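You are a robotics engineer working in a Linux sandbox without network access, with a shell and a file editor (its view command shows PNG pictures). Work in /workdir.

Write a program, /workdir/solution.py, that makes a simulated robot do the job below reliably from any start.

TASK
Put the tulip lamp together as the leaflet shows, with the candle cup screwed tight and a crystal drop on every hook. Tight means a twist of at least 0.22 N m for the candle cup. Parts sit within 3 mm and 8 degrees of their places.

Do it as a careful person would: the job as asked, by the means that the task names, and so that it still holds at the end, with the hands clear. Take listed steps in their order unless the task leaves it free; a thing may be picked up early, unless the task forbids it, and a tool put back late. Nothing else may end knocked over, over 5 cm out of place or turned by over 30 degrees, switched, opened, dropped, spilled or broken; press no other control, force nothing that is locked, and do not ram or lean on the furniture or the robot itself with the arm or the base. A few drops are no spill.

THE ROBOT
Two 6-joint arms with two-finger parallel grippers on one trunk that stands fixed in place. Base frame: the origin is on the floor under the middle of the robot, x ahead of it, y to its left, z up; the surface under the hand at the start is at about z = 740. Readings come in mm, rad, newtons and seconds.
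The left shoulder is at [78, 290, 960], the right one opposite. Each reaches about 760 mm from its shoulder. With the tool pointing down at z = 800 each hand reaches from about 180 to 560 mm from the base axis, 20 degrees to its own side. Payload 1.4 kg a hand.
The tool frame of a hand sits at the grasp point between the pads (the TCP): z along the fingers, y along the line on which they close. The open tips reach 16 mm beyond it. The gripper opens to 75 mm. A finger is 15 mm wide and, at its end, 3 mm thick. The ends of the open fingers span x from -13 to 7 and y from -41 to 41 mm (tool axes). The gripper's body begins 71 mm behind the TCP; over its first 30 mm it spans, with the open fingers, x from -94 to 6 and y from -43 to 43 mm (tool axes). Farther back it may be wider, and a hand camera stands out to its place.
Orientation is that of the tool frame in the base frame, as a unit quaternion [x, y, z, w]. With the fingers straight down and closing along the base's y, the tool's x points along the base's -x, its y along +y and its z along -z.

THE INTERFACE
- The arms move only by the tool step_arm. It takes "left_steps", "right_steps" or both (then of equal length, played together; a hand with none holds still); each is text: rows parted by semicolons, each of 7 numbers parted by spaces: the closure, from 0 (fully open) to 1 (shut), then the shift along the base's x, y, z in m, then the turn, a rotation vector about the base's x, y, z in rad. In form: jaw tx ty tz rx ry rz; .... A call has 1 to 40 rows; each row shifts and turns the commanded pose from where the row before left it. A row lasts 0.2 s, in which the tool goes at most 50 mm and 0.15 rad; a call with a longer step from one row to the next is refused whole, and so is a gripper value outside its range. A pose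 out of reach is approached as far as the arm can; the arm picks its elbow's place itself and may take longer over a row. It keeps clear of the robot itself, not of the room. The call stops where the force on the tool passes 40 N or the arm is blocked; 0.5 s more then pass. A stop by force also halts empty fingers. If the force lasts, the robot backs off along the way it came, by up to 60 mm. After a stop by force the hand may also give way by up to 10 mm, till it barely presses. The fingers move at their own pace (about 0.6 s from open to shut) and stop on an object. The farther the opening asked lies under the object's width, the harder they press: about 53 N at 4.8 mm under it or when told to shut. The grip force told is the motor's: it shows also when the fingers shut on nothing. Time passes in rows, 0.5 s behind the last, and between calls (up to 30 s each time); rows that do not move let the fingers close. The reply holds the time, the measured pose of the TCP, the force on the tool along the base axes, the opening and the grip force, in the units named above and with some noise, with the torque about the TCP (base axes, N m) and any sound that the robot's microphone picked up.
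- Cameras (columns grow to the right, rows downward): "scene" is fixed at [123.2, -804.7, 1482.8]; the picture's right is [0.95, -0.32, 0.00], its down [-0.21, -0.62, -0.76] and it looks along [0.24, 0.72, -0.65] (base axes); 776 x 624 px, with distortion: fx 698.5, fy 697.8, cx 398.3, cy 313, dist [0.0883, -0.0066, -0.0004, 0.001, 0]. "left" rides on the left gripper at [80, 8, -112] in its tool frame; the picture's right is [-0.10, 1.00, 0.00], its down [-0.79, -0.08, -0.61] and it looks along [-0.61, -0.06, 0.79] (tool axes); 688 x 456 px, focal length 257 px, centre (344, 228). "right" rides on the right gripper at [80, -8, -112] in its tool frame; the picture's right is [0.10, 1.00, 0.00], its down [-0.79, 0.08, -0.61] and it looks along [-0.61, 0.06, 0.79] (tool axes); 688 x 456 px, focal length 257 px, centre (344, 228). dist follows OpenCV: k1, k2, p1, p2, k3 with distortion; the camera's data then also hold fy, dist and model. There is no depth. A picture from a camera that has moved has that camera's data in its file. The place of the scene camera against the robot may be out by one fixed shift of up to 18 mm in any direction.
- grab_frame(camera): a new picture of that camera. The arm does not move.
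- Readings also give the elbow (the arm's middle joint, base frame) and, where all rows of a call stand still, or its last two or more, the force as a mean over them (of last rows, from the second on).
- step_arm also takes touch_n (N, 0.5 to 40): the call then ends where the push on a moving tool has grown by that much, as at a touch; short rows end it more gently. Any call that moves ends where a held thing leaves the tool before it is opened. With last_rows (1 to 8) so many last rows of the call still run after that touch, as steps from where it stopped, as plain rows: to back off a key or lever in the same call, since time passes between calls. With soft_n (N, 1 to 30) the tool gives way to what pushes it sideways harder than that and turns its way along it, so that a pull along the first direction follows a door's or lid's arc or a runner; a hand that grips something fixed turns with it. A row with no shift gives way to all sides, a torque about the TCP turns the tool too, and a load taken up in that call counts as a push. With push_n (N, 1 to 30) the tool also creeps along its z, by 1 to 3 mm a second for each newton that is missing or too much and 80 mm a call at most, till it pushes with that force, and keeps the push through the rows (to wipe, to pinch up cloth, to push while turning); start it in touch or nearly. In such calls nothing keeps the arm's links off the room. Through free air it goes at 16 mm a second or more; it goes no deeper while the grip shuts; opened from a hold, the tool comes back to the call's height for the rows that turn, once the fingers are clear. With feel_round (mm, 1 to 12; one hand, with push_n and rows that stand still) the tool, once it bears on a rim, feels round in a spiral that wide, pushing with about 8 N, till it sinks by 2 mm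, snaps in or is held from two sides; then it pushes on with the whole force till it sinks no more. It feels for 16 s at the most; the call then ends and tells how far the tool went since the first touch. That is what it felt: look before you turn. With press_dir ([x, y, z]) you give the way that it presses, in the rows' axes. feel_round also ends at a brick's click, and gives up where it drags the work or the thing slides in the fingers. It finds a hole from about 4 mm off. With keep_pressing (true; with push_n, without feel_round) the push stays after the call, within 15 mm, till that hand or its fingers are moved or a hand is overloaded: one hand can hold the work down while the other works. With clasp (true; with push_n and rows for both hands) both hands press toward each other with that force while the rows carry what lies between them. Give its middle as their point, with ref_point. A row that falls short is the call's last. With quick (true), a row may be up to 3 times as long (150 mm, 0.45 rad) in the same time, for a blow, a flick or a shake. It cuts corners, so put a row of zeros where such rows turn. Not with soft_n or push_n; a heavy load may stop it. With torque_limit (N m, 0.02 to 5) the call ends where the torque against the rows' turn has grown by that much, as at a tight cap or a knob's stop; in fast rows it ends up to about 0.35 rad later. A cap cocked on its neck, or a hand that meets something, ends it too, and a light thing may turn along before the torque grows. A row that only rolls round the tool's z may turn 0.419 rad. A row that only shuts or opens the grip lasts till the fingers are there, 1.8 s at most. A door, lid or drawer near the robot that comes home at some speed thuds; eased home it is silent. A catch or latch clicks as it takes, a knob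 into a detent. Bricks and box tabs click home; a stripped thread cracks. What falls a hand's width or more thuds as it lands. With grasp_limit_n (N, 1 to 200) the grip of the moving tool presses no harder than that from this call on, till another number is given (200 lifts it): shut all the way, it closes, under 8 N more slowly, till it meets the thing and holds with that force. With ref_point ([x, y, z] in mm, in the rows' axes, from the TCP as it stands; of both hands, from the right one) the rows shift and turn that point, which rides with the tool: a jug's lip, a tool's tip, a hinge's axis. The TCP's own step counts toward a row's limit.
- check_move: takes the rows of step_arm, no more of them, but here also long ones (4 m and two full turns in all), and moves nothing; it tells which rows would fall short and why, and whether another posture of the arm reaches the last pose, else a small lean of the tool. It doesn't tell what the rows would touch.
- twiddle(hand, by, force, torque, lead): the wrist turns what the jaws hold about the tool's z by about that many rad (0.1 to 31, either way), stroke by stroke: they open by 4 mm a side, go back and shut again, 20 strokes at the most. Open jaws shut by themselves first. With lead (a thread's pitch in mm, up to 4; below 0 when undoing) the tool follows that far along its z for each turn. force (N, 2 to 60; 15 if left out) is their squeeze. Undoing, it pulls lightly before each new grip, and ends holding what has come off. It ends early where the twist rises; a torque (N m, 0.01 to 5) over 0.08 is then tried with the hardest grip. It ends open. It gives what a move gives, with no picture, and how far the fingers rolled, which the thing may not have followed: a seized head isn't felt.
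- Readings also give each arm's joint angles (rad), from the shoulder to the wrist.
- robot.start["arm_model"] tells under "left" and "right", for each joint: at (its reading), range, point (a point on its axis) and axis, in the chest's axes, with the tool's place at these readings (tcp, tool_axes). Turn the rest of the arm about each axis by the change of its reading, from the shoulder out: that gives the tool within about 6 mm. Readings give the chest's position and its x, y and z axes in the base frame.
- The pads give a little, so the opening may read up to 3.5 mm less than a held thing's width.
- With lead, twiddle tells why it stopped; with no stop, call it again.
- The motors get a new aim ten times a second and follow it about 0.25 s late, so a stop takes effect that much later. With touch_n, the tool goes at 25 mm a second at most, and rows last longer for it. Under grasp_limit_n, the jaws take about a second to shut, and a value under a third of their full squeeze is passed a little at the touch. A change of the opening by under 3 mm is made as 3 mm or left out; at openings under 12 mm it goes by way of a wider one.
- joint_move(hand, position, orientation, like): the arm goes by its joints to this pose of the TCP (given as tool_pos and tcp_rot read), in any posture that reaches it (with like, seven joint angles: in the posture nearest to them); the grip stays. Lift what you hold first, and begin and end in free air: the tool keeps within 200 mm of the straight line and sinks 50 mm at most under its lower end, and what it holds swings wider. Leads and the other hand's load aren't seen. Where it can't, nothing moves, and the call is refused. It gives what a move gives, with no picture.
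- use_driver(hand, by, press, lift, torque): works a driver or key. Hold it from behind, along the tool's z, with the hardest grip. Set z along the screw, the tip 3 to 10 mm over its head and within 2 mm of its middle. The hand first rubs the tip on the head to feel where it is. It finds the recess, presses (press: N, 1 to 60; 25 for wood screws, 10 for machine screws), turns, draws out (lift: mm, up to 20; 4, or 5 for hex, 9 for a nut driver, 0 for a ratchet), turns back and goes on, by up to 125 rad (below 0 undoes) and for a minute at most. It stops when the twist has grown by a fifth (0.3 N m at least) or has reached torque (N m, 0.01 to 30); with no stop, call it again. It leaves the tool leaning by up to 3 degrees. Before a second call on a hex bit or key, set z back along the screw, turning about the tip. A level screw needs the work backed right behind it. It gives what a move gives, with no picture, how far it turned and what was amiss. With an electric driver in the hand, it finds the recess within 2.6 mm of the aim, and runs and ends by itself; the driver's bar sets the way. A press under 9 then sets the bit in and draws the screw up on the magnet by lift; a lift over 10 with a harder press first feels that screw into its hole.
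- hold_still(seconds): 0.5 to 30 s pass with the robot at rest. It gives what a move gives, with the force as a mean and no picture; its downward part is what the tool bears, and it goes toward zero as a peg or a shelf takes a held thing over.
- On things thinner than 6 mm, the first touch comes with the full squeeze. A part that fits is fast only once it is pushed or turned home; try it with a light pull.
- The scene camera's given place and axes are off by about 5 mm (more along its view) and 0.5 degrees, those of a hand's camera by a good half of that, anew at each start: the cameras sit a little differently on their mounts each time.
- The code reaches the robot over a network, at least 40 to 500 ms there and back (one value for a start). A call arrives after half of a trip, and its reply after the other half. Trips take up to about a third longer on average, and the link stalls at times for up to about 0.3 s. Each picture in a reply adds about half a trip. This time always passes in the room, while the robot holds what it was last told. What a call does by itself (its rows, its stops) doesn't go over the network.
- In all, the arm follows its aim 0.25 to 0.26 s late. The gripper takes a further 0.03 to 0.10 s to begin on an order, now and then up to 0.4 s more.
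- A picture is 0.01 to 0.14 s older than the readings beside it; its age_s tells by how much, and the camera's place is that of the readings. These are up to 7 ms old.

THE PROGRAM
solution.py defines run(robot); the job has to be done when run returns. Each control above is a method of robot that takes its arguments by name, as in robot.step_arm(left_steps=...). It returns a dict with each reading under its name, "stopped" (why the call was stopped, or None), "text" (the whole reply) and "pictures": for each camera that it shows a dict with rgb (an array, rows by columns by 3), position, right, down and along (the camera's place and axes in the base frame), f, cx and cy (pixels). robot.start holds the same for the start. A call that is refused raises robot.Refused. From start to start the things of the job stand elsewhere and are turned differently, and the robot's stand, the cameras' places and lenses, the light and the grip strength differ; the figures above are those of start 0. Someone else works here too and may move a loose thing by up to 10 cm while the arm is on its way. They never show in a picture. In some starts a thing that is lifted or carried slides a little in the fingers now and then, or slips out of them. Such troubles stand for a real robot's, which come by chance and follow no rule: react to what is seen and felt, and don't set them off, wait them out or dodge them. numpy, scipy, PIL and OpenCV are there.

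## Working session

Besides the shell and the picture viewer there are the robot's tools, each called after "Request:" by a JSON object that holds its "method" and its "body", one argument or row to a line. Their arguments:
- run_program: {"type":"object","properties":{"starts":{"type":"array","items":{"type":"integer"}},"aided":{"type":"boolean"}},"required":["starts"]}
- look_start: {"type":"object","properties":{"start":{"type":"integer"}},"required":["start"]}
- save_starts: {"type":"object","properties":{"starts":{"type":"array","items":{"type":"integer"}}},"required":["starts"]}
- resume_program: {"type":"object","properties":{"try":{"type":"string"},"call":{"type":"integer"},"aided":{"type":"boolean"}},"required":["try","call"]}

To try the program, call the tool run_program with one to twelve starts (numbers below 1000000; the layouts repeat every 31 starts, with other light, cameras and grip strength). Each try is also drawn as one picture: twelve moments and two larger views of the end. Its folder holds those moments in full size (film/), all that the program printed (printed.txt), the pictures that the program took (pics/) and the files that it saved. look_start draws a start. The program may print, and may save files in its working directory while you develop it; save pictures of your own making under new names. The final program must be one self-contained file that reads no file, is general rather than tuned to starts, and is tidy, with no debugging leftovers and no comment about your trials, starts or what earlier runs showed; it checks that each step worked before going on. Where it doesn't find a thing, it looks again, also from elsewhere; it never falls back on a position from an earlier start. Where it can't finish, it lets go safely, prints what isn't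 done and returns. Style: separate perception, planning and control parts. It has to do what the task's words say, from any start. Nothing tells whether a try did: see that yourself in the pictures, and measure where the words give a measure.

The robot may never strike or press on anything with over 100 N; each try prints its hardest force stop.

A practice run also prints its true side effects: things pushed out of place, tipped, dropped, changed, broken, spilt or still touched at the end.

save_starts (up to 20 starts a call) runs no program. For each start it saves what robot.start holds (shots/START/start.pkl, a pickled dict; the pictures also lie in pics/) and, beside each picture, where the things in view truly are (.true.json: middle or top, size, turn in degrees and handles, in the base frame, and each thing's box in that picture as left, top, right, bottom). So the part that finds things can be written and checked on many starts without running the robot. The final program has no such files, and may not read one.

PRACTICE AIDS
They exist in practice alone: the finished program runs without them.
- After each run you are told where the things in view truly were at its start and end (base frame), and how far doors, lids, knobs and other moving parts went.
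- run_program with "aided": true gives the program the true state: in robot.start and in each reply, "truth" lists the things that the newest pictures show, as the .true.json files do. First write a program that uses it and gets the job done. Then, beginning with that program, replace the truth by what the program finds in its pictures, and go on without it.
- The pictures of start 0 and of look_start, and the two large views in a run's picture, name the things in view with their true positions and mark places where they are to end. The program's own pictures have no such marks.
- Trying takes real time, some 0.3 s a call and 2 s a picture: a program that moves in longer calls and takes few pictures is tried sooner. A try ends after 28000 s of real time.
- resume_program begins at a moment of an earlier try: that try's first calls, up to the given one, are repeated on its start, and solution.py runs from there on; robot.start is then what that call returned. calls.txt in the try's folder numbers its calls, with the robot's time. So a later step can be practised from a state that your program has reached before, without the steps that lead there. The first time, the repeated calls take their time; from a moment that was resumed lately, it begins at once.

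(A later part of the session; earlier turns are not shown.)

```bash
cd /workdir && cat src/00_head.py src/10_geometry.py src/20_shapes.py src/25_parts.py src/27_robot.py
```

```text
"""Assemble the tulip lamp with two arms.

Lengths are in mm, angles in rad, poses are 4x4 matrices in the base frame.
"""
from collections import namedtuple
from copy import copy
from functools import lru_cache
from itertools import product

import cv2
import numpy as np
from scipy.spatial import ConvexHull
from scipy.spatial.transform import Rotation

TABLE_Z = 740.0
UP = np.array([0.0, 0.0, 1.0])
DEG = np.pi / 180
HANDS = ("left", "right")


class Trouble(Exception):
    """A step didn't work out."""
# ======================================================================
# Geometry
# ======================================================================

def skew(v):
    return np.array([[0, -v[2], v[1]], [v[2], 0, -v[0]], [-v[1], v[0], 0.0]])


def cross(a, b):
    return np.array([a[1] * b[2] - a[2] * b[1], a[2] * b[0] - a[0] * b[2], a[0] * b[1] - a[1] * b[0]])


def unit(v):
    v = np.asarray(v, float)
    return v / np.maximum(np.linalg.norm(v, axis=-1, keepdims=True), 1e-12)


def wrap(angle, period=2 * np.pi):
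    return (angle + period / 2) % period - period / 2


def heading(v):
    return float(np.arctan2(v[1], v[0]))


def level(azimuth):
    """The level unit vector with this heading."""
    return np.array([np.cos(azimuth), np.sin(azimuth), 0.0])


def angle_about(axis, a, b):
    """The turn round a unit axis that leads from vector a toward vector b."""
    return np.arctan2(axis @ cross(a, b), a @ b - (a @ axis) * (b @ axis))


def nearest_rotation(matrix):
    return Rotation.from_matrix(np.array(matrix, float)).as_matrix()


def rotation(vector):
    return cv2.Rodrigues(np.asarray(vector, float))[0]


def rotation_vector(R):
    v = np.array([R[2, 1] - R[1, 2], R[0, 2] - R[2, 0], R[1, 0] - R[0, 1]]) / 2
    sine, cosine = np.sqrt(v @ v), (R[0, 0] + R[1, 1] + R[2, 2] - 1) / 2
    if cosine < -0.99:
        return Rotation.from_matrix(R).as_rotvec()
    return v * (np.arctan2(sine, cosine) / sine) if sine > 1e-9 else v


def pose(position=(0, 0, 0), R=None):
    T = np.eye(4)
    T[:3, 3] = position
    if R is not None:
        T[:3, :3] = R
    return T


def upright(x, y, yaw=0.0, z=TABLE_Z):
    return pose((x, y, z), rotation(UP * yaw))


def inverse(T):
    return pose(-T[:3, :3].T @ T[:3, 3], T[:3, :3].T)


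def adjoint(T):
    """Carries a twist (shift, turn) from a frame's own axes and origin into those of its parent."""
    result = np.zeros((6, 6))
    result[:3, :3] = result[3:, 3:] = T[:3, :3]
    result[:3, 3:] = skew(T[:3, 3]) @ T[:3, :3]
    return result


def apply(T, points):
    return np.asarray(points, float) @ T[:3, :3].T + T[:3, 3]


def shifted(T, shift):
    return pose(T[:3, 3] + shift, T[:3, :3])


def turned(T, vector, about):
    """The pose turned by a rotation vector round a point."""
    R = rotation(vector)
    return pose(about + R @ (T[:3, 3] - about), R @ T[:3, :3])


def difference(A, B):
    """The shift and the turn, in base axes, that lead from pose A to pose B."""
    return np.r_[B[:3, 3] - A[:3, 3], rotation_vector(B[:3, :3] @ A[:3, :3].T)]


def blend(A, B, share):
    d = difference(A, B) * share
    return pose(A[:3, 3] + d[:3], rotation(d[3:]) @ A[:3, :3])


def lean(T):
    """The angle between a pose's z and the vertical."""
    return float(np.arccos(np.clip(T[2, 2], -1, 1)))


def tool_axes(azimuth, tilt, roll=0.0):
    """Fingers tilted from straight down toward a heading, then rolled round themselves."""
    return (rotation(UP * azimuth) @ rotation([0, -tilt, 0]) @ np.diag([-1.0, 1, -1])
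            @ rotation(UP * roll))


# ======================================================================
# Shapes: what the parts look like and which room they take
# ======================================================================

PLAIN, RED, BRASS, PALE, BEECH, BLACK, WALNUT = range(7)

# Points on an outline, with its direction there, a vector toward its outer side, the
# materials on both sides and, for a wire, its radius.
Outline = namedtuple("Outline", "point along out inner outer radius")


def outline(point, along, out, inner, outer=PLAIN, radius=0.0):
    n = len(point)
    return Outline(point, np.broadcast_to(along, (n, 3)), np.broadcast_to(out, (n, 3)),
                   np.broadcast_to(inner, n), np.broadcast_to(outer, n), np.broadcast_to(radius, n))


def joined(outlines):
    outlines = list(outlines) or [outline(np.zeros((0, 3)), UP, UP, PLAIN)]
    return Outline(*(np.concatenate(field) for field in zip(*outlines)))


def chosen(lines, which):
    return Outline(*(field[which] for field in lines))


def spread(lengths, spacing):
    """Sample pieces of these lengths: for each sample its piece, and its share of the way."""
    counts = np.maximum(np.round(np.asarray(lengths) / spacing), 1).astype(int)
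    piece = np.repeat(np.arange(len(counts)), counts)
    return piece, (np.arange(len(piece)) - (np.cumsum(counts) - counts)[piece] + 0.5) / counts[piece]


class Lathe:
    """A body of revolution round z.

    The profile runs counter-clockwise in the (r, z) plane. Its rows are (r, z, material of the
    band that begins there, whether that circle shows as a line).
    """

    def __init__(self, rows):
        rows = np.array(rows, float)
        self.r, self.z = rows[:, 0], rows[:, 1]
        self.material, self.crease = rows[:-1, 2].astype(int), rows[:, 3] > 0
        self.dr, self.dz = np.diff(self.r), np.diff(self.z)
        self.length = np.hypot(self.dr, self.dz)
        self.nr, self.nz = self.dz / self.length, -self.dr / self.length

    def outline(self, eye, spacing):
        return joined([self._flanks(eye, spacing), self._circles(eye, spacing)])

    def _flanks(self, eye, spacing):
        """The straight lines where the bands turn away from the eye."""
        with np.errstate(all="ignore"):
            cosine = (self.r[:-1] - self.nz * (eye[2] - self.z[:-1]) / self.nr) / np.hypot(*eye[:2])
        bands = np.flatnonzero((np.abs(cosine) < 1) & (self.nr > 0) & (self.length > spacing / 2))
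        piece, share = spread(self.length[bands], spacing)
        k, share = np.tile(bands[piece], 2), np.tile(share, 2)
        angle = heading(eye) + np.repeat([1, -1], len(piece)) * np.arccos(cosine[k])
        radial = np.c_[np.cos(angle), np.sin(angle), 0 * angle]

        def mix(r, z):
            return radial * r[:, None] + UP * z[:, None]
        return outline(mix(self.r[k] + share * self.dr[k], self.z[k] + share * self.dz[k]),
                       mix(self.dr[k], self.dz[k]), mix(self.nr[k], self.nz[k]), self.material[k])

    def _circles(self, eye, spacing):
        """The arcs between two bands that bound the picture of the body or show as lines."""
        corners = 1 + np.flatnonzero(self.r[1:-1] > 0)
        piece, share = spread(2 * np.pi * self.r[corners], spacing)
        b = corners[piece]
        a = b - 1
        radial = np.c_[np.cos(2 * np.pi * share), np.sin(2 * np.pi * share), 0 * share]

        def mix(r, z):
            return radial * r[:, None] + UP * z[:, None]
        point = mix(self.r[b], self.z[b])
        sight = unit(eye - point)
        normal_a, normal_b = mix(self.nr[a], self.nz[a]), mix(self.nr[b], self.nz[b])
        sees_a, sees_b = (normal_a * sight).sum(1) > 0, (normal_b * sight).sum(1) > 0
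        rim = (sees_a != sees_b) & (self.dr[a] * self.dz[b] - self.dz[a] * self.dr[b] > 0)
        line = sees_a & sees_b & self.crease[b]
        out = np.where(rim[:, None], normal_a + normal_b, mix(self.dr[b], self.dz[b]))
        lines = outline(point, np.cross(UP, radial), out, np.where(sees_a, self.material[a], self.material[b]),
                        np.where(rim, PLAIN, self.material[b]))
        return chosen(lines, rim | line)

    def hides(self, eye, points):
        ray = (points - eye)[:, None, :]
        reach = 1 - 1.5 / np.linalg.norm(ray, axis=2)
        dz = np.where(np.abs(self.dz) < 0.02, 0.02, self.dz)
        slope = self.dr / dz
        r0, r1 = self.r[:-1] + slope * (eye[2] - self.z[:-1]) - 0.1, slope * ray[..., 2]
        a = ray[..., 0] ** 2 + ray[..., 1] ** 2 - r1 ** 2
        b = ray[..., 0] * eye[0] + ray[..., 1] * eye[1] - r0 * r1
        c = eye[0] ** 2 + eye[1] ** 2 - r0 ** 2
        hidden = np.zeros(len(points), bool)
        with np.errstate(all="ignore"):
            root = np.sqrt(b * b - a * c)
            for t in ((-b - root) / a, (-b + root) / a):
                share = (eye[2] + t * ray[..., 2] - self.z[:-1]) / dz
                hidden |= ((t > 0) & (t < reach) & (share >= 0) & (share <= 1)).any(1)
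        return hidden

    def distance(self, points):
        """The signed distance of points from the surface."""
        r = np.hypot(points[:, 0], points[:, 1])[:, None] - self.r[:-1]
        z = points[:, 2:] - self.z[:-1]
        share = np.clip((r * self.dr + z * self.dz) / self.length ** 2, 0, 1)
        gap = np.hypot(r - share * self.dr, z - share * self.dz).min(1)
        with np.errstate(all="ignore"):
            crossings = (((z >= 0) != (z >= self.dz)) & (r < z * self.dr / self.dz)).sum(1)
        return np.where(crossings % 2 == 1, -gap, gap)

    def cloud(self, spacing):
        piece, share = spread(self.length, spacing)
        r = np.r_[self.r[piece] + share * self.dr[piece], self.r.max()]
        z = np.r_[self.z[piece] + share * self.dz[piece], self.z[self.r.argmax()]]
        ring, share = spread(2 * np.pi * r, spacing)
        return np.c_[r[ring] * np.cos(2 * np.pi * share), r[ring] * np.sin(2 * np.pi * share), z[ring]]


class Block:
    """A convex body, given by its corners."""

    def __init__(self, corners, material=PLAIN):
        self.corners, self.material = np.array(corners, float), material
        hull = ConvexHull(self.corners)
        self.planes = np.unique(hull.equations.round(6), axis=0)
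        edges = [(np.intersect1d(hull.simplices[i], hull.simplices[j]), hull.equations[[i, j], :3])
                 for i, others in enumerate(hull.neighbors) for j in others
                 if i < j and hull.equations[i, :3] @ hull.equations[j, :3] < 0.9999]
        self.ends = self.corners[np.array([ends for ends, _ in edges])]
        self.normals = np.array([normals for _, normals in edges])
        self.along = self.ends[:, 1] - self.ends[:, 0]

    def _edge_points(self, spacing):
        k, share = spread(np.linalg.norm(self.along, axis=1), spacing)
        return k, self.ends[k, 0] + share[:, None] * self.along[k]

    def outline(self, eye, spacing):
        k, point = self._edge_points(2 * spacing)
        seen = (np.einsum("nij,nj->ni", self.normals[k], eye - point) > 0).sum(1)
        lines = outline(point, self.along[k], self.normals[k].sum(1), self.material,
                        np.where(seen == 2, self.material, PLAIN))
        return chosen(lines, seen > 0)

    def hides(self, eye, points):
        ray = points - eye
        height, rate = self.planes[:, :3] @ eye + self.planes[:, 3] + 0.2, ray @ self.planes[:, :3].T
        t = -height / np.where(np.abs(rate) < 1e-9, 1e-9, rate)
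        enter = np.where(rate < -1e-9, t, 0).max(1)
        leave = np.where(rate >= -1e-9, t, 1).min(1)
        return np.maximum(enter, 0) < np.minimum(leave, 1)

    def distance(self, points):
        return (points @ self.planes[:, :3].T + self.planes[:, 3]).max(1)

    def cloud(self, spacing):
        return np.r_[self.corners, self._edge_points(spacing)[1]]


def box(low, high, material=PLAIN):
    return Block([(x, y, z) for x in (low[0], high[0]) for y in (low[1], high[1]) for z in (low[2], high[2])],
                 material)


def slab(section, half_width, material):
    """A prism along y with this (x, z) section."""
    return Block([(x, y, z) for x, z in section for y in (-half_width, half_width)], material)


class Wires:
    """Thin bent rods, each given by its corner points."""

    def __init__(self, paths, radius, material):
        self.starts = np.concatenate([np.array(path, float)[:-1] for path in paths])
        self.along = np.concatenate([np.diff(np.array(path, float), axis=0) for path in paths])
        self.length = np.linalg.norm(self.along, axis=1)
        self.radius, self.material = radius, material

    def _points(self, spacing):
        k, share = spread(self.length, spacing)
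        return k, self.starts[k] + share[:, None] * self.along[k]

    def outline(self, eye, spacing):
        k, point = self._points(spacing * 0.6)
        out = np.cross(unit(self.along[k]), unit(point - eye))
        lines = outline(point, self.along[k], out, self.material, radius=self.radius)
        return chosen(lines, np.linalg.norm(out, axis=1) > 0.35)

    def hides(self, eye, points):
        return np.zeros(len(points), bool)

    def distance(self, points):
        offset = points[:, None] - self.starts
        share = np.clip((offset * self.along).sum(2) / self.length ** 2, 0, 1)
        return np.linalg.norm(offset - share[..., None] * self.along, axis=2).min(1) - self.radius

    def cloud(self, spacing):
        return np.r_[self._points(spacing)[1], self.starts + self.along]


class Borders(Wires):
    """Lines along which a material ends, each with the direction that points away from it."""

    def __init__(self, paths, outward, material):
        super().__init__(paths, 0.0, material)
        self.outward = np.repeat(np.array(outward, float), [len(path) - 1 for path in paths], axis=0)

    def outline(self, eye, spacing):
        k, point = self._points(spacing * 0.6)
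        return outline(point, self.along[k], self.outward[k], self.material)


class Shape:
    """A rigid thing made of such pieces."""

    def __init__(self, *pieces, spacing=12.0):
        self.pieces = pieces
        self.cloud = np.concatenate([piece.cloud(spacing) for piece in pieces])
        self.middle = (self.cloud.min(0) + self.cloud.max(0)) / 2
        self.size = np.linalg.norm(self.cloud - self.middle, axis=1).max() + spacing / 3

    def outline(self, eye, spacing):
        return joined(piece.outline(eye, spacing) for piece in self.pieces)

    def hides(self, eye, points):
        ray = points - eye
        share = np.clip(ray @ (self.middle - eye) / (ray * ray).sum(1), 0, 1)
        near = np.linalg.norm(eye + share[:, None] * ray - self.middle, axis=1) < self.size
        hidden = np.zeros(len(points), bool)
        if near.any():
            hidden[near] = np.any([piece.hides(eye, points[near]) for piece in self.pieces], axis=0)
        return hidden

    def distance(self, points, within=60.0):
        """Signed distances from the surface; those over `within` are only lower bounds."""
        gap = np.linalg.norm(points - self.middle, axis=1) - self.size
        near = gap < within
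        if near.any():
            gap[near] = np.min([piece.distance(points[near]) for piece in self.pieces], axis=0)
        return gap


FOOT_PROFILE = [(0, 0, RED, 0), (54, 0, RED, 0), (58.3, 4, BRASS, 0), (56.3, 6.9, RED, 1), (44, 13, RED, 0),
                (30, 18, BRASS, 1), (15, 25, BRASS, 0), (3.9, 27, PLAIN, 0), (3.9, 150.3, PLAIN, 0),
                (2.7, 151.7, PLAIN, 0), (0, 151.7, PLAIN, 0)]
STEM_PROFILE = [(5.4, 0, RED, 0), (13.5, 0, RED, 0), (13.5, 7.3, RED, 0), (10, 14, RED, 0), (16, 28, RED, 0),
                (18.3, 42, RED, 0), (18.9, 52, RED, 0), (17.7, 64.5, RED, 0), (9.7, 87.4, RED, 0),
                (13.3, 94, RED, 0), (14, 99.8, RED, 0), (5.4, 99.8, RED, 1), (5.4, 0, RED, 0)]
DISH_PROFILE = [(4.2, 0, BRASS, 0), (20, 0, BRASS, 0), (47, 9, BRASS, 0), (47.5, 13.2, BRASS, 0), (30, 4, BRASS, 0),
                (16, 3, BRASS, 0), (16, 10.5, BRASS, 1), (4.2, 10.5, BRASS, 1), (4.2, 0, BRASS, 0)]
CUP_PROFILE = [(0, 0, BRASS, 0), (13, 0, BRASS, 0), (13, 18, BRASS, 0), (27.2, 19.2, BRASS, 0),
               (27.5, 36.3, BRASS, 0), (23.5, 35.7, BRASS, 1), (23.5, 23, BRASS, 0), (13.5, 23, BRASS, 0),
               (13.6, 40.4, BRASS, 1), (10.3, 39.9, BRASS, 1), (10.3, 23, BRASS, 0), (0, 23, BRASS, 0)]
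CANDLE_PROFILE = [(0, 0, PALE, 0), (10, 0, PALE, 0), (10, 72, PALE, 0), (2.5, 80, PALE, 0), (0, 80, PALE, 0)]
SHADE_PROFILE = [(20, 0, RED, 0), (22, 0, RED, 0), (22, 18, RED, 0), (32.2, 30.4, RED, 0), (38.7, 45, RED, 0),
                 (39, 60, RED, 0), (35.6, 80, RED, 0), (33, 97.5, RED, 0), (36, 110, RED, 0), (42.5, 119, BRASS, 1),
                 (44.2, 120.7, BRASS, 0), (42.5, 122, BRASS, 0), (40.5, 121, RED, 1), (31, 97.5, RED, 0),
                 (37, 55, RED, 0), (20, 18, RED, 0), (20, 0, RED, 0)]
DROP_PROFILE = [(0, 0, PALE, 0), (7.4, 12, PALE, 0), (7.4, 43.8, PALE, 0), (2.6, 51.7, PALE, 0),
                (5.3, 55.1, PALE, 0), (2, 59.5, PALE, 0), (0, 60, PALE, 0)]
HOOK = np.array([(49.5, 7.8), (58.8, 3.9), (70.5, 12.0)])      # root, valley and tip, as (r, z) of the dish
EYE_HEIGHT, EYE_RADIUS = 67.1, 6.5
EYE_PLAY = 4.2                                                 # how far a hook can be off the eye's middle
SHADE_LIP, SHADE_FLARE = (39.0, 115.0), 34 * DEG               # (r, z) of the flared lip, and its lean


def hook_paths(hook):
    return [[level(k * 60 * DEG) * r + UP * z for r, z in hook] for k in range(6)]


def eye_path(height, radius):
    return [[(0, radius * np.sin(a), height + radius * np.cos(a)) for a in np.arange(9) * 45 * DEG]]


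SHAPES = {
    "foot": Shape(Lathe(FOOT_PROFILE)),
    "stem": Shape(Lathe(STEM_PROFILE)),
    "dish": Shape(Lathe(DISH_PROFILE), Wires(hook_paths(HOOK), 1.2, BRASS)),
    "cup": Shape(Lathe(CUP_PROFILE)),
    "candle": Shape(Lathe(CANDLE_PROFILE)),
    "shade": Shape(Lathe(SHADE_PROFILE)),
    "drop": Shape(Lathe(DROP_PROFILE), Wires(eye_path(EYE_HEIGHT, EYE_RADIUS), 1.0, BRASS)),
    "rack": Shape(box((-65, -105, 0), (65, 105, 28), BEECH)),
    "block": Shape(box((-30, -30, 0), (30, 30, 25), BEECH)),
    "leaflet": Shape(slab([(-96, 4), (-93, 2), (45, 265), (48, 263)], 210, PALE),
                     slab([(-80, 0), (96, 0), (48, 240)], 150, PLAIN), spacing=25.0),
}
RACK_HOLES = [(x, y, 5.0) for x in (-35, 35) for y in (-70, 0, 70)]


MASSES = {"foot": 0.7, "stem": 0.08, "dish": 0.06, "cup": 0.05, "candle": 0.02, "shade": 0.06, "drop": 0.015}    # kg
ROD_TOP = 151.7
SEATS = {"stem": 30.0, "dish": 130.0, "cup": 140.0, "candle": 163.0, "shade": 163.0}     # heights on the foot
# ======================================================================
# The robot's model
# ======================================================================

JOINTS = [0, 1, 3, 4, 5, 6]                                    # the readings that belong to real joints
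MID_POSTURE = np.array([0.0, 0.3, 1.55, 0.0, np.pi / 2, 0.0])
FULL_OPENING = 75.0
CAMERA_PLACE = np.array([80.0, 0.0, -112.0])
FINGER_SECTIONS = [(16, -6, 3), (-8, -28, 7), (-34, -52, 17), (-56, -94, 34), (-70, -94, 34)]   # z, least x, thickness
LINK_MASSES = (1.4, 1.0, 0.6, 0.8)


def rod(length, radius):
    """A capped cylinder along z."""
    return Shape(Lathe([(0, -radius, PLAIN, 0), (0.7 * radius, -0.8 * radius, PLAIN, 0), (radius, 0, PLAIN, 0),
                        (radius, length, PLAIN, 0), (0.7 * radius, length + 0.8 * radius, PLAIN, 0),
                        (0, length + radius, PLAIN, 0)]), spacing=25.0)


def between(start, end):
    """A pose at `start` whose z points to `end`."""
    z = unit(end - start)
    x = unit(cross((0.31, 0.95, 0.02), z))
    return pose(start, np.array([x, cross(z, x), z]).T)


@lru_cache(maxsize=None)
def finger_shape(opening, margin=0):
    return Shape(*(Block([(x, side * (opening / 2 + y), z + margin * (z > 0))
                          for z, back, thick in ends for x in (back - margin, 6 + margin)
                          for y in (-margin, thick + margin)])
                   for side in (1, -1) for ends in zip(FINGER_SECTIONS, FINGER_SECTIONS[1:])))


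def finger_borders(opening):
    """The edges of the fingers that their own camera sees."""
    paths, outward = [], []
    for side in (1, -1):
        pad = side * opening / 2
        paths += [[(7.6, pad + side * y, z) for y, z in ((2.4, 10.9), (6.8, -14), (19.3, -43.9))],
                  [(-22.7, pad, -8), (-43.2, pad, -40)]]
        outward += [(0, side, 0), (0, -side, 0)]
    return Shape(Borders(paths, outward, BLACK))


PALM = Shape(box((-94, -48, -101), (8, 48, -70)), box((-76, -33, -200), (-10, 33, -101)))
STALK = Shape(box((-10, -14, -126), (80, 14, -110)), box((66, -23, -134), (100, 23, -100)))
TRUNK = [Shape(box((-150, -430, 805), (170, 430, 850)), spacing=25.0),
         Shape(box((-110, -90, 850), (20, 90, 1600)), spacing=40.0),
         Shape(box((10, 250, 850), (110, 350, 990)), spacing=25.0),
         Shape(box((10, -350, 850), (110, -250, 990)), spacing=25.0)]


class Kinematics:
    """One arm as its readings describe it: a swivel, three parallel hinges, a yaw and a roll."""

    def __init__(self, model, chest):
        self.range = np.array(model["range"])[JOINTS]
        self.rest = np.array(model["at"])[JOINTS]
        self.points = np.array(model["point"])[JOINTS] + chest
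        self.axes = unit(np.array(model["axis"])[JOINTS])
        self.tool = pose(np.array(model["tcp"]) + chest, nearest_rotation(np.transpose(model["tool_axes"])))
        self.start_tool = self.tool
        self.tool, self.points, self.axes = self.chain(MID_POSTURE)
        self.rest = MID_POSTURE
        self.wrist = self.points[5] + self.axes[5] * ((self.points[4] - self.points[5]) @ self.axes[5])
        self.links = [rod(np.linalg.norm(self.points[k + 1] - self.points[k]), 43) for k in (1, 2, 3)]

    def chain(self, q):
        """The tool's pose, and a point on each joint's axis with its direction."""
        R, t = np.eye(3), np.zeros(3)
        points, axes = np.empty((6, 3)), np.empty((6, 3))
        for k, (point, axis) in enumerate(zip(self.points, self.axes)):
            points[k], axes[k] = R @ point + t, R @ axis
            R = R @ rotation(axis * (q[k] - self.rest[k]))
            t = points[k] - R @ point
        return pose(t, R) @ self.tool, points, axes

    def forward(self, q):
        return self.chain(q)[0]

    def jacobian(self, q):
        T, points, axes = self.chain(q)
        return np.r_[np.cross(axes, T[:3, 3] - points).T, axes.T]

    def joints(self, T):
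        """The posture that reaches a pose, whatever the joints' ranges, or None."""
        P, A = self.points, self.axes
        motion = T @ inverse(self.tool)
        wrist = apply(motion, self.wrist)
        swivel = angle_about(A[0], self.wrist - P[0], wrist - P[0])
        back = rotation(-swivel * A[0])
        R, wrist = back @ motion[:3, :3], P[0] + back @ (wrist - P[0])
        yaw = np.arcsin(np.clip((A[1] @ R @ A[5]) * (A[1] @ cross(A[4], A[5])), -1, 1))
        pitch = angle_about(A[1], A[5], R @ A[5])
        pitched = rotation(pitch * A[1])
        roll = angle_about(A[5], A[4], (pitched @ rotation(yaw * A[4])).T @ R @ A[4])
        span = wrist - pitched @ (self.wrist - P[3]) - P[1]
        upper, fore = P[2] - P[1], P[3] - P[2]
        cosine = (span @ span - upper @ upper - fore @ fore) / (2 * np.sqrt((upper @ upper) * (fore @ fore)))
        if abs(cosine) > 0.995:
            return None
        elbow = np.arccos(cosine) - angle_about(A[1], upper, fore)
        shoulder = angle_about(A[1], upper + rotation(elbow * A[1]) @ fore, span)
        return self.rest + [swivel, shoulder, elbow, wrap(pitch - shoulder - elbow), yaw, roll]

    def slack(self, q):
        """How far a posture is from the nearest limit, a stretched elbow or a wrist that lines up."""
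        if q is None:
            return -1.0
        bend = angle_about(self.axes[1], self.points[2] - self.points[1], self.points[3] - self.points[2])
        return min((q - self.range[:, 0]).min(), (self.range[:, 1] - q).min(),
                   (bend + q[2] - self.rest[2] - 0.15) / 2, 1.4 - abs(q[4] - np.pi / 2))

    def posture(self, angles, position, quaternion, elbow):
        """The joint angles that agree best with all of an arm's readings."""
        q = np.array(angles)[JOINTS]
        T, points, axes = self.chain(q)
        elbow_rows = np.cross(axes, points[2] - points).T * [1, 1, 0, 0, 0, 0]
        rows = np.r_[np.eye(6), self.jacobian(q), elbow_rows]
        errors = np.r_[np.zeros(6), difference(T, pose(position, Rotation.from_quat(quaternion).as_matrix())),
                       elbow - points[2]]
        noise = np.repeat([1e-3, 1e-3, 0.07, 7e-4, 0.1], 3)
        return q + np.linalg.lstsq(rows / noise[:, None], errors / noise, rcond=None)[0]

    def weight_torques(self, q):
        """What the arm's own weight puts on each joint, in N m."""
        T, points, axes = self.chain(q)
        centres = np.r_[(points[1:3] + points[2:4]) / 2, apply(T, [(-43, 0, -190), (-43, 0, -100)])]
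        carried = np.arange(6)[:, None] <= [1, 2, 3, 5]
        arms = np.cross(centres - points[:, None], -UP)
        return 9.81e-3 * (np.einsum("jkc,jc->jk", arms, axes) * carried) @ LINK_MASSES

    def link_solids(self, q):
        """The upper arm, forearm and wrist, each as a shape with its pose."""
        _, points, axes = self.chain(q)
        ends = [points[2], points[3], points[4] + 12 * axes[4]]
        return [(link, between(start, end)) for link, start, end in zip(self.links, points[1:4], ends)]
```

```bash
cd /workdir && cat src/30_vision.py src/33_calibration.py
```

```text
# ======================================================================
# Perception: fitting shapes to the edges in pictures
# ======================================================================

class Unknowns:
    """Some numbers to be estimated, scaled so that each is a priori within about 1 of zero."""

    def __init__(self, count):
        self.value = np.zeros(count)


class Belief:
    """A joint Gaussian over the unknowns that outlast a picture."""

    def __init__(self):
        self.unknowns, self.covariance = [], np.zeros((0, 0))


class Frame:
    """An uncertain pose: a mean, relative to a parent, moved by a twist that is linear in unknowns."""

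    def __init__(self, mean, spread=(0,) * 6, parent=None, axes=None):
        self.seat(mean, spread, parent, axes)

    def seat(self, mean, spread, parent=None, axes=None):
        """Begin anew from this mean. The spread is of shifts and turns in `axes`, else in its own."""
        self.mean, self.parent = mean, parent
        self.basis = np.diag(np.asarray(spread, float))[:, np.flatnonzero(spread)]
        if axes is not None:
            self.basis = adjoint(inverse(mean) @ axes) @ self.basis
        self.unknowns = Unknowns(self.basis.shape[1])

    def local(self):
        twist = self.basis @ self.unknowns.value
        return self.mean @ pose(twist[:3], rotation(twist[3:]))

    def world(self):
        return self.local() if self.parent is None else self.parent.world() @ self.local()

    def all_unknowns(self):
        return [self.unknowns] + (self.parent.all_unknowns() if self.parent else [])

    def jacobian(self, columns, count):
        """How the unknowns move the frame, as twists about the origin of the base."""
        J = np.zeros((6, count)) if self.parent is None else self.parent.jacobian(columns, count)
        T = self.world()
        R = T[:3, :3] @ self.local()[:3, :3].T @ self.mean[:3, :3]
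        J[:, columns[self.unknowns]] += adjoint(pose(T[:3, 3], R)) @ self.basis
        return J


class Body:
    """A shape at a frame. One that isn't `fitted` only hides others."""

    def __init__(self, name, shape, frame, fitted=True):
        self.name, self.shape, self.frame, self.fitted = name, shape, frame, fitted


def ramp(x, low, high):
    return np.clip((x - low) / (high - low), 0, 1)


def camera_pose(picture):
    axes = np.transpose([picture["right"], picture["down"], picture["along"]])
    return pose(picture["position"], nearest_rotation(axes))


class View:
    """A picture from an ideal pinhole camera, with a map of each material in it."""

    def __init__(self, picture, frame=None):
        rgb = picture["rgb"]
        self.f, self.centre = picture["f"], np.array([picture["cx"], picture["cy"]])
        if picture.get("dist") is not None:
            given = np.array([[self.f, 0, picture["cx"]], [0, picture.get("fy", self.f), picture["cy"]], [0, 0, 1]])
            ideal = np.array([[self.f, 0, picture["cx"]], [0, self.f, picture["cy"]], [0, 0, 1]])
            rgb = cv2.undistort(rgb, given, np.asarray(picture["dist"], float), None, ideal)
        self.frame = frame or Frame(camera_pose(picture))
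        self.rgb = cv2.GaussianBlur(rgb.astype(np.float32), (0, 0), 0.6)
        self.corner = np.array(rgb.shape[1::-1]) - 1
        self.maps = self._materials()
        self.screens = []

    def _materials(self):
        smooth = cv2.GaussianBlur(self.rgb, (0, 0), 0.5) + 4
        light = smooth.mean(2)
        u, v = np.log(smooth[..., 0] / smooth[..., 1]), np.log(smooth[..., 1] / smooth[..., 2])
        table = (u > 0.24) & (u < 0.6) & (np.abs(v - 1.1 * u) < 0.15) & (light > 20)
        table_light = np.median(light[table]) if table.sum() > 2000 else 60.0
        maps = np.zeros((7,) + light.shape, np.float32)
        maps[WALNUT] = table
        maps[RED] = ramp(u - v, 0.15, 0.6)
        maps[BRASS] = ramp(v - 1.15 * u, 0.08, 0.4)
        maps[PALE] = ramp(u + v, 0.62, 0.3) * ramp(light / table_light, 0.6, 1.0)
        maps[BEECH] = ramp(light / table_light, 0.7, 1.7) * ramp(u + v, 0.4, 0.55) * ramp(np.abs(v - 1.3 * u), 0.3, 0.15)
        maps[BLACK] = ramp(u + v, 0.5, 0.25) * ramp(light / table_light, 1.6, 1.1)
        return maps

    def project(self, points):
        local = apply(inverse(self.frame.world()), points)
        depth = np.maximum(local[..., 2], 1e-3)
        return self.centre + self.f * local[..., :2] / depth[..., None] - 0.5, local[..., 2]

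    def ray(self, pixel):
        T = self.frame.world()
        return T[:3, 3], T[:3, :3] @ np.r_[(pixel + 0.5 - self.centre) / self.f, 1]

    def on_level(self, pixel, z):
        eye, ray = self.ray(pixel)
        return eye + ray * (z - eye[2]) / min(ray[2], -1e-3)

    def visible_outline(self, body, others, spacing=3.0):
        """The part of a body's outline that shows, in its own frame, with pixels and normals."""
        T, eye = body.frame.world(), self.frame.world()[:3, 3]
        local_eye = apply(inverse(T), eye)
        scale = max(np.linalg.norm(local_eye - body.shape.middle), 80) / self.f
        lines = body.shape.outline(local_eye, spacing * scale)
        pixel, depth = self.project(apply(T, lines.point))
        lines = chosen(lines, (depth > 20) & (pixel > 3).all(1) & (pixel < self.corner - 3).all(1))
        world = apply(T, lines.point)
        pixel, depth = self.project(world)
        tangent = unit(self.project(apply(T, lines.point + 0.01 * unit(lines.along)))[0] - pixel)
        normal = np.c_[tangent[:, 1], -tangent[:, 0]]
        outward = self.project(apply(T, lines.point + 0.01 * unit(lines.out)))[0] - pixel
        normal *= np.where((normal * outward).sum(1) < 0, -1, 1)[:, None]
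        shows = ~body.shape.hides(local_eye, lines.point)
        for other in others + self.screens:
            if other is not body and shows.any():
                back = inverse(other.frame.world())
                shows[shows] = ~other.shape.hides(apply(back, eye), apply(back, world[shows]))
        return chosen(lines, shows), pixel[shows], normal[shows], (lines.radius * self.f / depth)[shows]

    def find_edges(self, lines, pixel, normal, half_width, reach):
        """Along each normal, the offset of the edge that best suits the materials, and its strength."""
        pad = 2 * int(np.ceil(half_width.max())) + 6
        steps = np.arange(-2 * reach - pad, 2 * reach + pad + 1) / 2
        track = pixel[:, None] + steps[:, None] * normal[:, None]
        sideways = np.c_[-normal[:, 1], normal[:, 0]][:, None]
        colour = np.mean([sample(self.rgb, track + k * sideways) for k in (-1, 0, 1)], axis=0)
        maps = np.array([sample(m, track) for m in self.maps[:WALNUT]])
        rows = np.arange(len(pixel))
        inner, outer = maps[lines.inner, rows], maps[lines.outer, rows]
        slope = np.zeros_like(colour)
        slope[:, 1:-1] = colour[:, 2:] - colour[:, :-2]
        light = cv2.blur(colour.mean(2), (13, 1)) + 20

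        def at(values, offset):
            index = np.arange(pad, len(steps) - pad) + np.reshape(offset, (-1, 1))
            return values[rows[:, None], index]
        wire = (half_width > 0)[:, None]
        w = np.maximum(np.round(2 * half_width), 2).astype(int)
        step = np.linalg.norm(at(slope, 0), axis=2)
        ridge = np.sqrt(np.maximum(-(at(slope, -w) * at(slope, w)).sum(2), 0))
        response = np.where(wire, ridge, step)
        change = np.maximum(at(inner, -4) - at(inner, 4), at(outer, 4) - at(outer, -4))
        blind = ((lines.inner == lines.outer) | (lines.inner == PLAIN))[:, None]
        suits = np.where(wire, at(inner, 0) - (at(inner, -w - 4) + at(inner, w + 4)) / 3, np.where(blind, 0.4, change))
        score = np.sqrt(np.minimum(response / at(light, 0), 0.5)) * (0.12 + np.maximum(suits, 0))
        offsets = steps[pad:-pad]
        peaks = np.zeros(response.shape, bool)
        peaks[:, 1:-1] = (response[:, 1:-1] >= response[:, :-2]) & (response[:, 1:-1] > response[:, 2:])
        best = np.clip(np.argmax(peaks * score * np.exp(-0.7 * (offsets / reach) ** 2), 1), 1, len(offsets) - 2)
        a, b, c = (response[rows, best + k] for k in (-1, 0, 1))
        fine = np.clip(0.25 * (a - c) / np.minimum(a - 2 * b + c, -1e-6), -0.25, 0.25)
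        return offsets[best] + fine, peaks[rows, best] * ramp(score[rows, best], 0.07, 0.25)


def sample(image, pixels):
    return cv2.remap(image, pixels.astype(np.float32), None, cv2.INTER_LINEAR, borderMode=cv2.BORDER_REPLICATE)


Match = namedtuple("Match", "view body point normal target strength")


class Support(namedtuple("Support", "found total")):
    """How many points of an outline lie on an edge, of how many in sight."""

    def share(self):
        return self.found / max(self.total, 1)

    def sure(self):
        return self.found >= 12 and self.share() > 0.4

    def doubtful(self):
        return self.total >= 10 and self.share() < 0.25


class Fit:
    """Moves cameras and bodies, within their priors, till the outlines lie on the pictures' edges."""

    PIXEL_NOISE = 1.0

    def __init__(self, views, bodies, belief=None, earlier=None):
        """With an earlier fit that wasn't committed, this one goes on from the same prior."""
        self.views, self.bodies = views, bodies
        self.belief = belief or Belief()
        frames = [item.frame for view in views for item in [view] + view.screens] + [body.frame for body in bodies]
        self.columns, self.count = {}, 0
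        for unknowns in self.belief.unknowns + [u for frame in frames for u in frame.all_unknowns()]:
            if unknowns not in self.columns:
                self.columns[unknowns] = slice(self.count, self.count + len(unknowns.value))
                self.count += len(unknowns.value)
        known = len(self.belief.covariance)
        self.initial = self.values()
        self.prior_mean = np.r_[(earlier or self).initial[:known], np.zeros(self.count - known)]
        self.prior = np.eye(self.count)
        self.prior[:known, :known] = np.linalg.inv(self.belief.covariance)
        self.matches, self.information = [], self.prior

    def values(self):
        return np.concatenate([unknowns.value for unknowns in self.columns])

    def assign(self, values):
        for unknowns, columns in self.columns.items():
            unknowns.value = values[columns].copy()

    def undo(self):
        self.assign(self.initial)

    def commit(self, lasting):
        """Leave what was learnt about these unknowns in the belief."""
        kept = [unknowns for unknowns in self.columns if unknowns in lasting]
        index = np.concatenate([np.arange(self.count)[self.columns[unknowns]] for unknowns in kept])
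        self.belief.unknowns, self.belief.covariance = kept, np.linalg.inv(self.information)[np.ix_(index, index)]

    def run(self, reaches=(8, 5, 3, 2)):
        for reach in reaches:
            self.match(reach)
            for scale in (0.5, 0.3, 0.2):
                self.step(max(scale * reach, 0.5))
        return self

    def match(self, reach):
        self.matches = []
        for view in self.views:
            for body in self.bodies:
                if body.fitted:
                    lines, pixel, normal, half_width = view.visible_outline(body, self.bodies)
                    if len(pixel) >= 4:
                        offset, strength = view.find_edges(lines, pixel, normal, half_width, reach)
                        self.matches.append(Match(view, body, lines.point, normal,
                                                  pixel + offset[:, None] * normal, strength))

    @staticmethod
    def residuals(match):
        world = apply(match.body.frame.world(), match.point)
        pixel, depth = match.view.project(world)
        return ((pixel - match.target) * match.normal).sum(1), world, pixel, depth

    def step(self, scale):
        H, g = self.prior.copy(), self.prior @ (self.values() - self.prior_mean)
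        frames = {item.frame for match in self.matches for item in (match.view, match.body)}
        jacobians = {frame: frame.jacobian(self.columns, self.count) for frame in frames}
        for match in self.matches:
            view = match.view
            error, world, pixel, depth = self.residuals(match)
            weight = match.strength / (1 + (error / scale / 2) ** 2) ** 2 / self.PIXEL_NOISE ** 2
            inward = -((pixel + 0.5 - view.centre) * match.normal).sum(1)
            pull = (np.c_[view.f * match.normal, inward] / depth[:, None]) @ view.frame.world()[:3, :3].T
            rows = np.c_[pull, np.cross(world, pull)]
            J = jacobians[match.body.frame] - jacobians[view.frame]
            used = np.flatnonzero(np.abs(J).any(0))
            J = J[:, used]
            H[np.ix_(used, used)] += J.T @ (rows.T * weight @ rows) @ J
            g[used] += J.T @ (rows.T @ (weight * error))
        self.assign(self.values() - np.linalg.solve(H, g))
        self.information = H

    def support(self, body, view=None):
        found = total = 0
        for match in self.matches:
            if match.body is body and view in (None, match.view):
                found += (match.strength * (np.abs(self.residuals(match)[0]) < 1.2)).sum()
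                total += len(match.strength)
        return Support(found, total)


# ======================================================================
# Perception: where an arm truly is
# ======================================================================

class Calibration:
    """How an arm's stand, joints and camera differ from what the readings say."""

    SAG = np.array([0, 0.001, 0.001, 0.012, 0.012, 0])          # rad per N m
    SAG_SPREAD = np.array([0, 0.001, 0.001, 0.005, 0.005, 0])
    OFFSET_SPREAD = 0.03

    def __init__(self, kinematics, first_picture):
        self.kinematics = kinematics
        self.stand = Frame(np.eye(4), (6, 6, 6, 0.01, 0.01, 0.01), axes=pose(kinematics.points[0]))
        self.unknowns = Unknowns(10)
        self.mount = Frame(inverse(kinematics.start_tool) @ camera_pose(first_picture),
                           (2.5, 2.5, 2.5, 0.006, 0.006, 0.006))

    def lasting(self):
        return [self.unknowns, self.stand.unknowns, self.mount.unknowns]

    def joint_model(self, q):
        """The true joint angles at a reading, as a mean and their change with the unknowns."""
        torques = self.kinematics.weight_torques(q)
        return q + self.SAG * torques, np.c_[self.OFFSET_SPREAD * np.eye(6), np.diag(self.SAG_SPREAD * torques)[:, 1:5]]

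    def true_joints(self, q):
        mean, basis = self.joint_model(q)
        return mean + basis @ self.unknowns.value

    def true_tool(self, q):
        return self.stand.world() @ self.kinematics.forward(self.true_joints(q))

    def reading_for(self, T):
        """The joint readings at which the tool truly has this pose, or None."""
        true = q = self.kinematics.joints(inverse(self.stand.world()) @ T)
        if true is not None:
            for _ in range(2):
                q = q + true - self.true_joints(q)
        return q

    def camera_frame(self, tool):
        frame = copy(self.mount)
        frame.parent = tool
        return frame


class ToolFrame:
    """The tool's pose at one reading, as it depends on the calibration."""

    def __init__(self, calibration, q):
        self.calibration = calibration
        self.mean, self.basis = calibration.joint_model(q)
        self._key = self._chain = None

    def chain(self):
        key = self.calibration.unknowns.value.tobytes()
        if key != self._key:
            self._key = key
            self._chain = self.calibration.kinematics.chain(self.mean + self.basis @ self.calibration.unknowns.value)
        return self._chain

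    def world(self):
        return self.calibration.stand.world() @ self.chain()[0]

    def all_unknowns(self):
        return [self.calibration.unknowns, self.calibration.stand.unknowns]

    def jacobian(self, columns, count):
        _, points, axes = self.chain()
        J = self.calibration.stand.jacobian(columns, count)
        J[:, columns[self.calibration.unknowns]] += np.c_[np.cross(points, axes), axes].T @ self.basis
        return J


class Hand:
    """What is known of one arm now: its readings, its true pose and what it holds."""

    PLAY = np.array([0.6, 0.6, 0.6, 0.0025, 0.0025, 0.0025])    # what the calibration leaves open

    def __init__(self, name, start):
        self.name = name
        self.side = 1 if name == "left" else -1
        self.kinematics = Kinematics(start["arm_model"][name], np.array(start["chest position"]))
        self.calibration = Calibration(self.kinematics, start["pictures"][name])
        self.frame = Frame(np.eye(4))
        self.held = None
        self.q = self.opening = None
        self.read(start)

    def read(self, reply):
        angles, position, quaternion, elbow, self.opening = (
            reply[f"{self.name}_{key}"] for key in ("joint angles", "tool_pos", "tcp_rot", "elbow", "opening"))
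        q = self.kinematics.posture(angles, position, quaternion, elbow)
        kept = 0.0 if self.q is None else np.exp(-np.abs(q - self.q).max() / 0.5)
        play = np.eye(4) if self.q is None else blend(np.eye(4), self.frame.parent.local(), kept)
        self.q = q
        self.frame.parent = Frame(play, self.PLAY, ToolFrame(self.calibration, q))

    def tool(self):
        return self.frame.world()

    def tool_at(self, q):
        return self.calibration.true_tool(q) @ self.frame.parent.local()

    def posture_for(self, T):
        return self.calibration.reading_for(T @ inverse(self.frame.parent.local()))

    def point_jacobian(self, point):
        """How each joint moves a point that rides with the tool."""
        _, points, axes = self.kinematics.chain(self.calibration.true_joints(self.q))
        return np.cross(axes, point - points).T

    def base(self):
        return self.kinematics.points[0]

    def screens(self, opening=None):
        """The parts of the hand that may hide things from a camera."""
        fingers = finger_shape(round(self.opening if opening is None else opening), 3)
        return [Body(self.name, shape, self.frame.parent, fitted=False) for shape in (fingers, PALM)]

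    def link_screens(self):
        solids = self.kinematics.link_solids(self.calibration.true_joints(self.q)) + [(STALK, self.tool())]
        return [Body(self.name, shape, Frame(T), fitted=False) for shape, T in solids]
```

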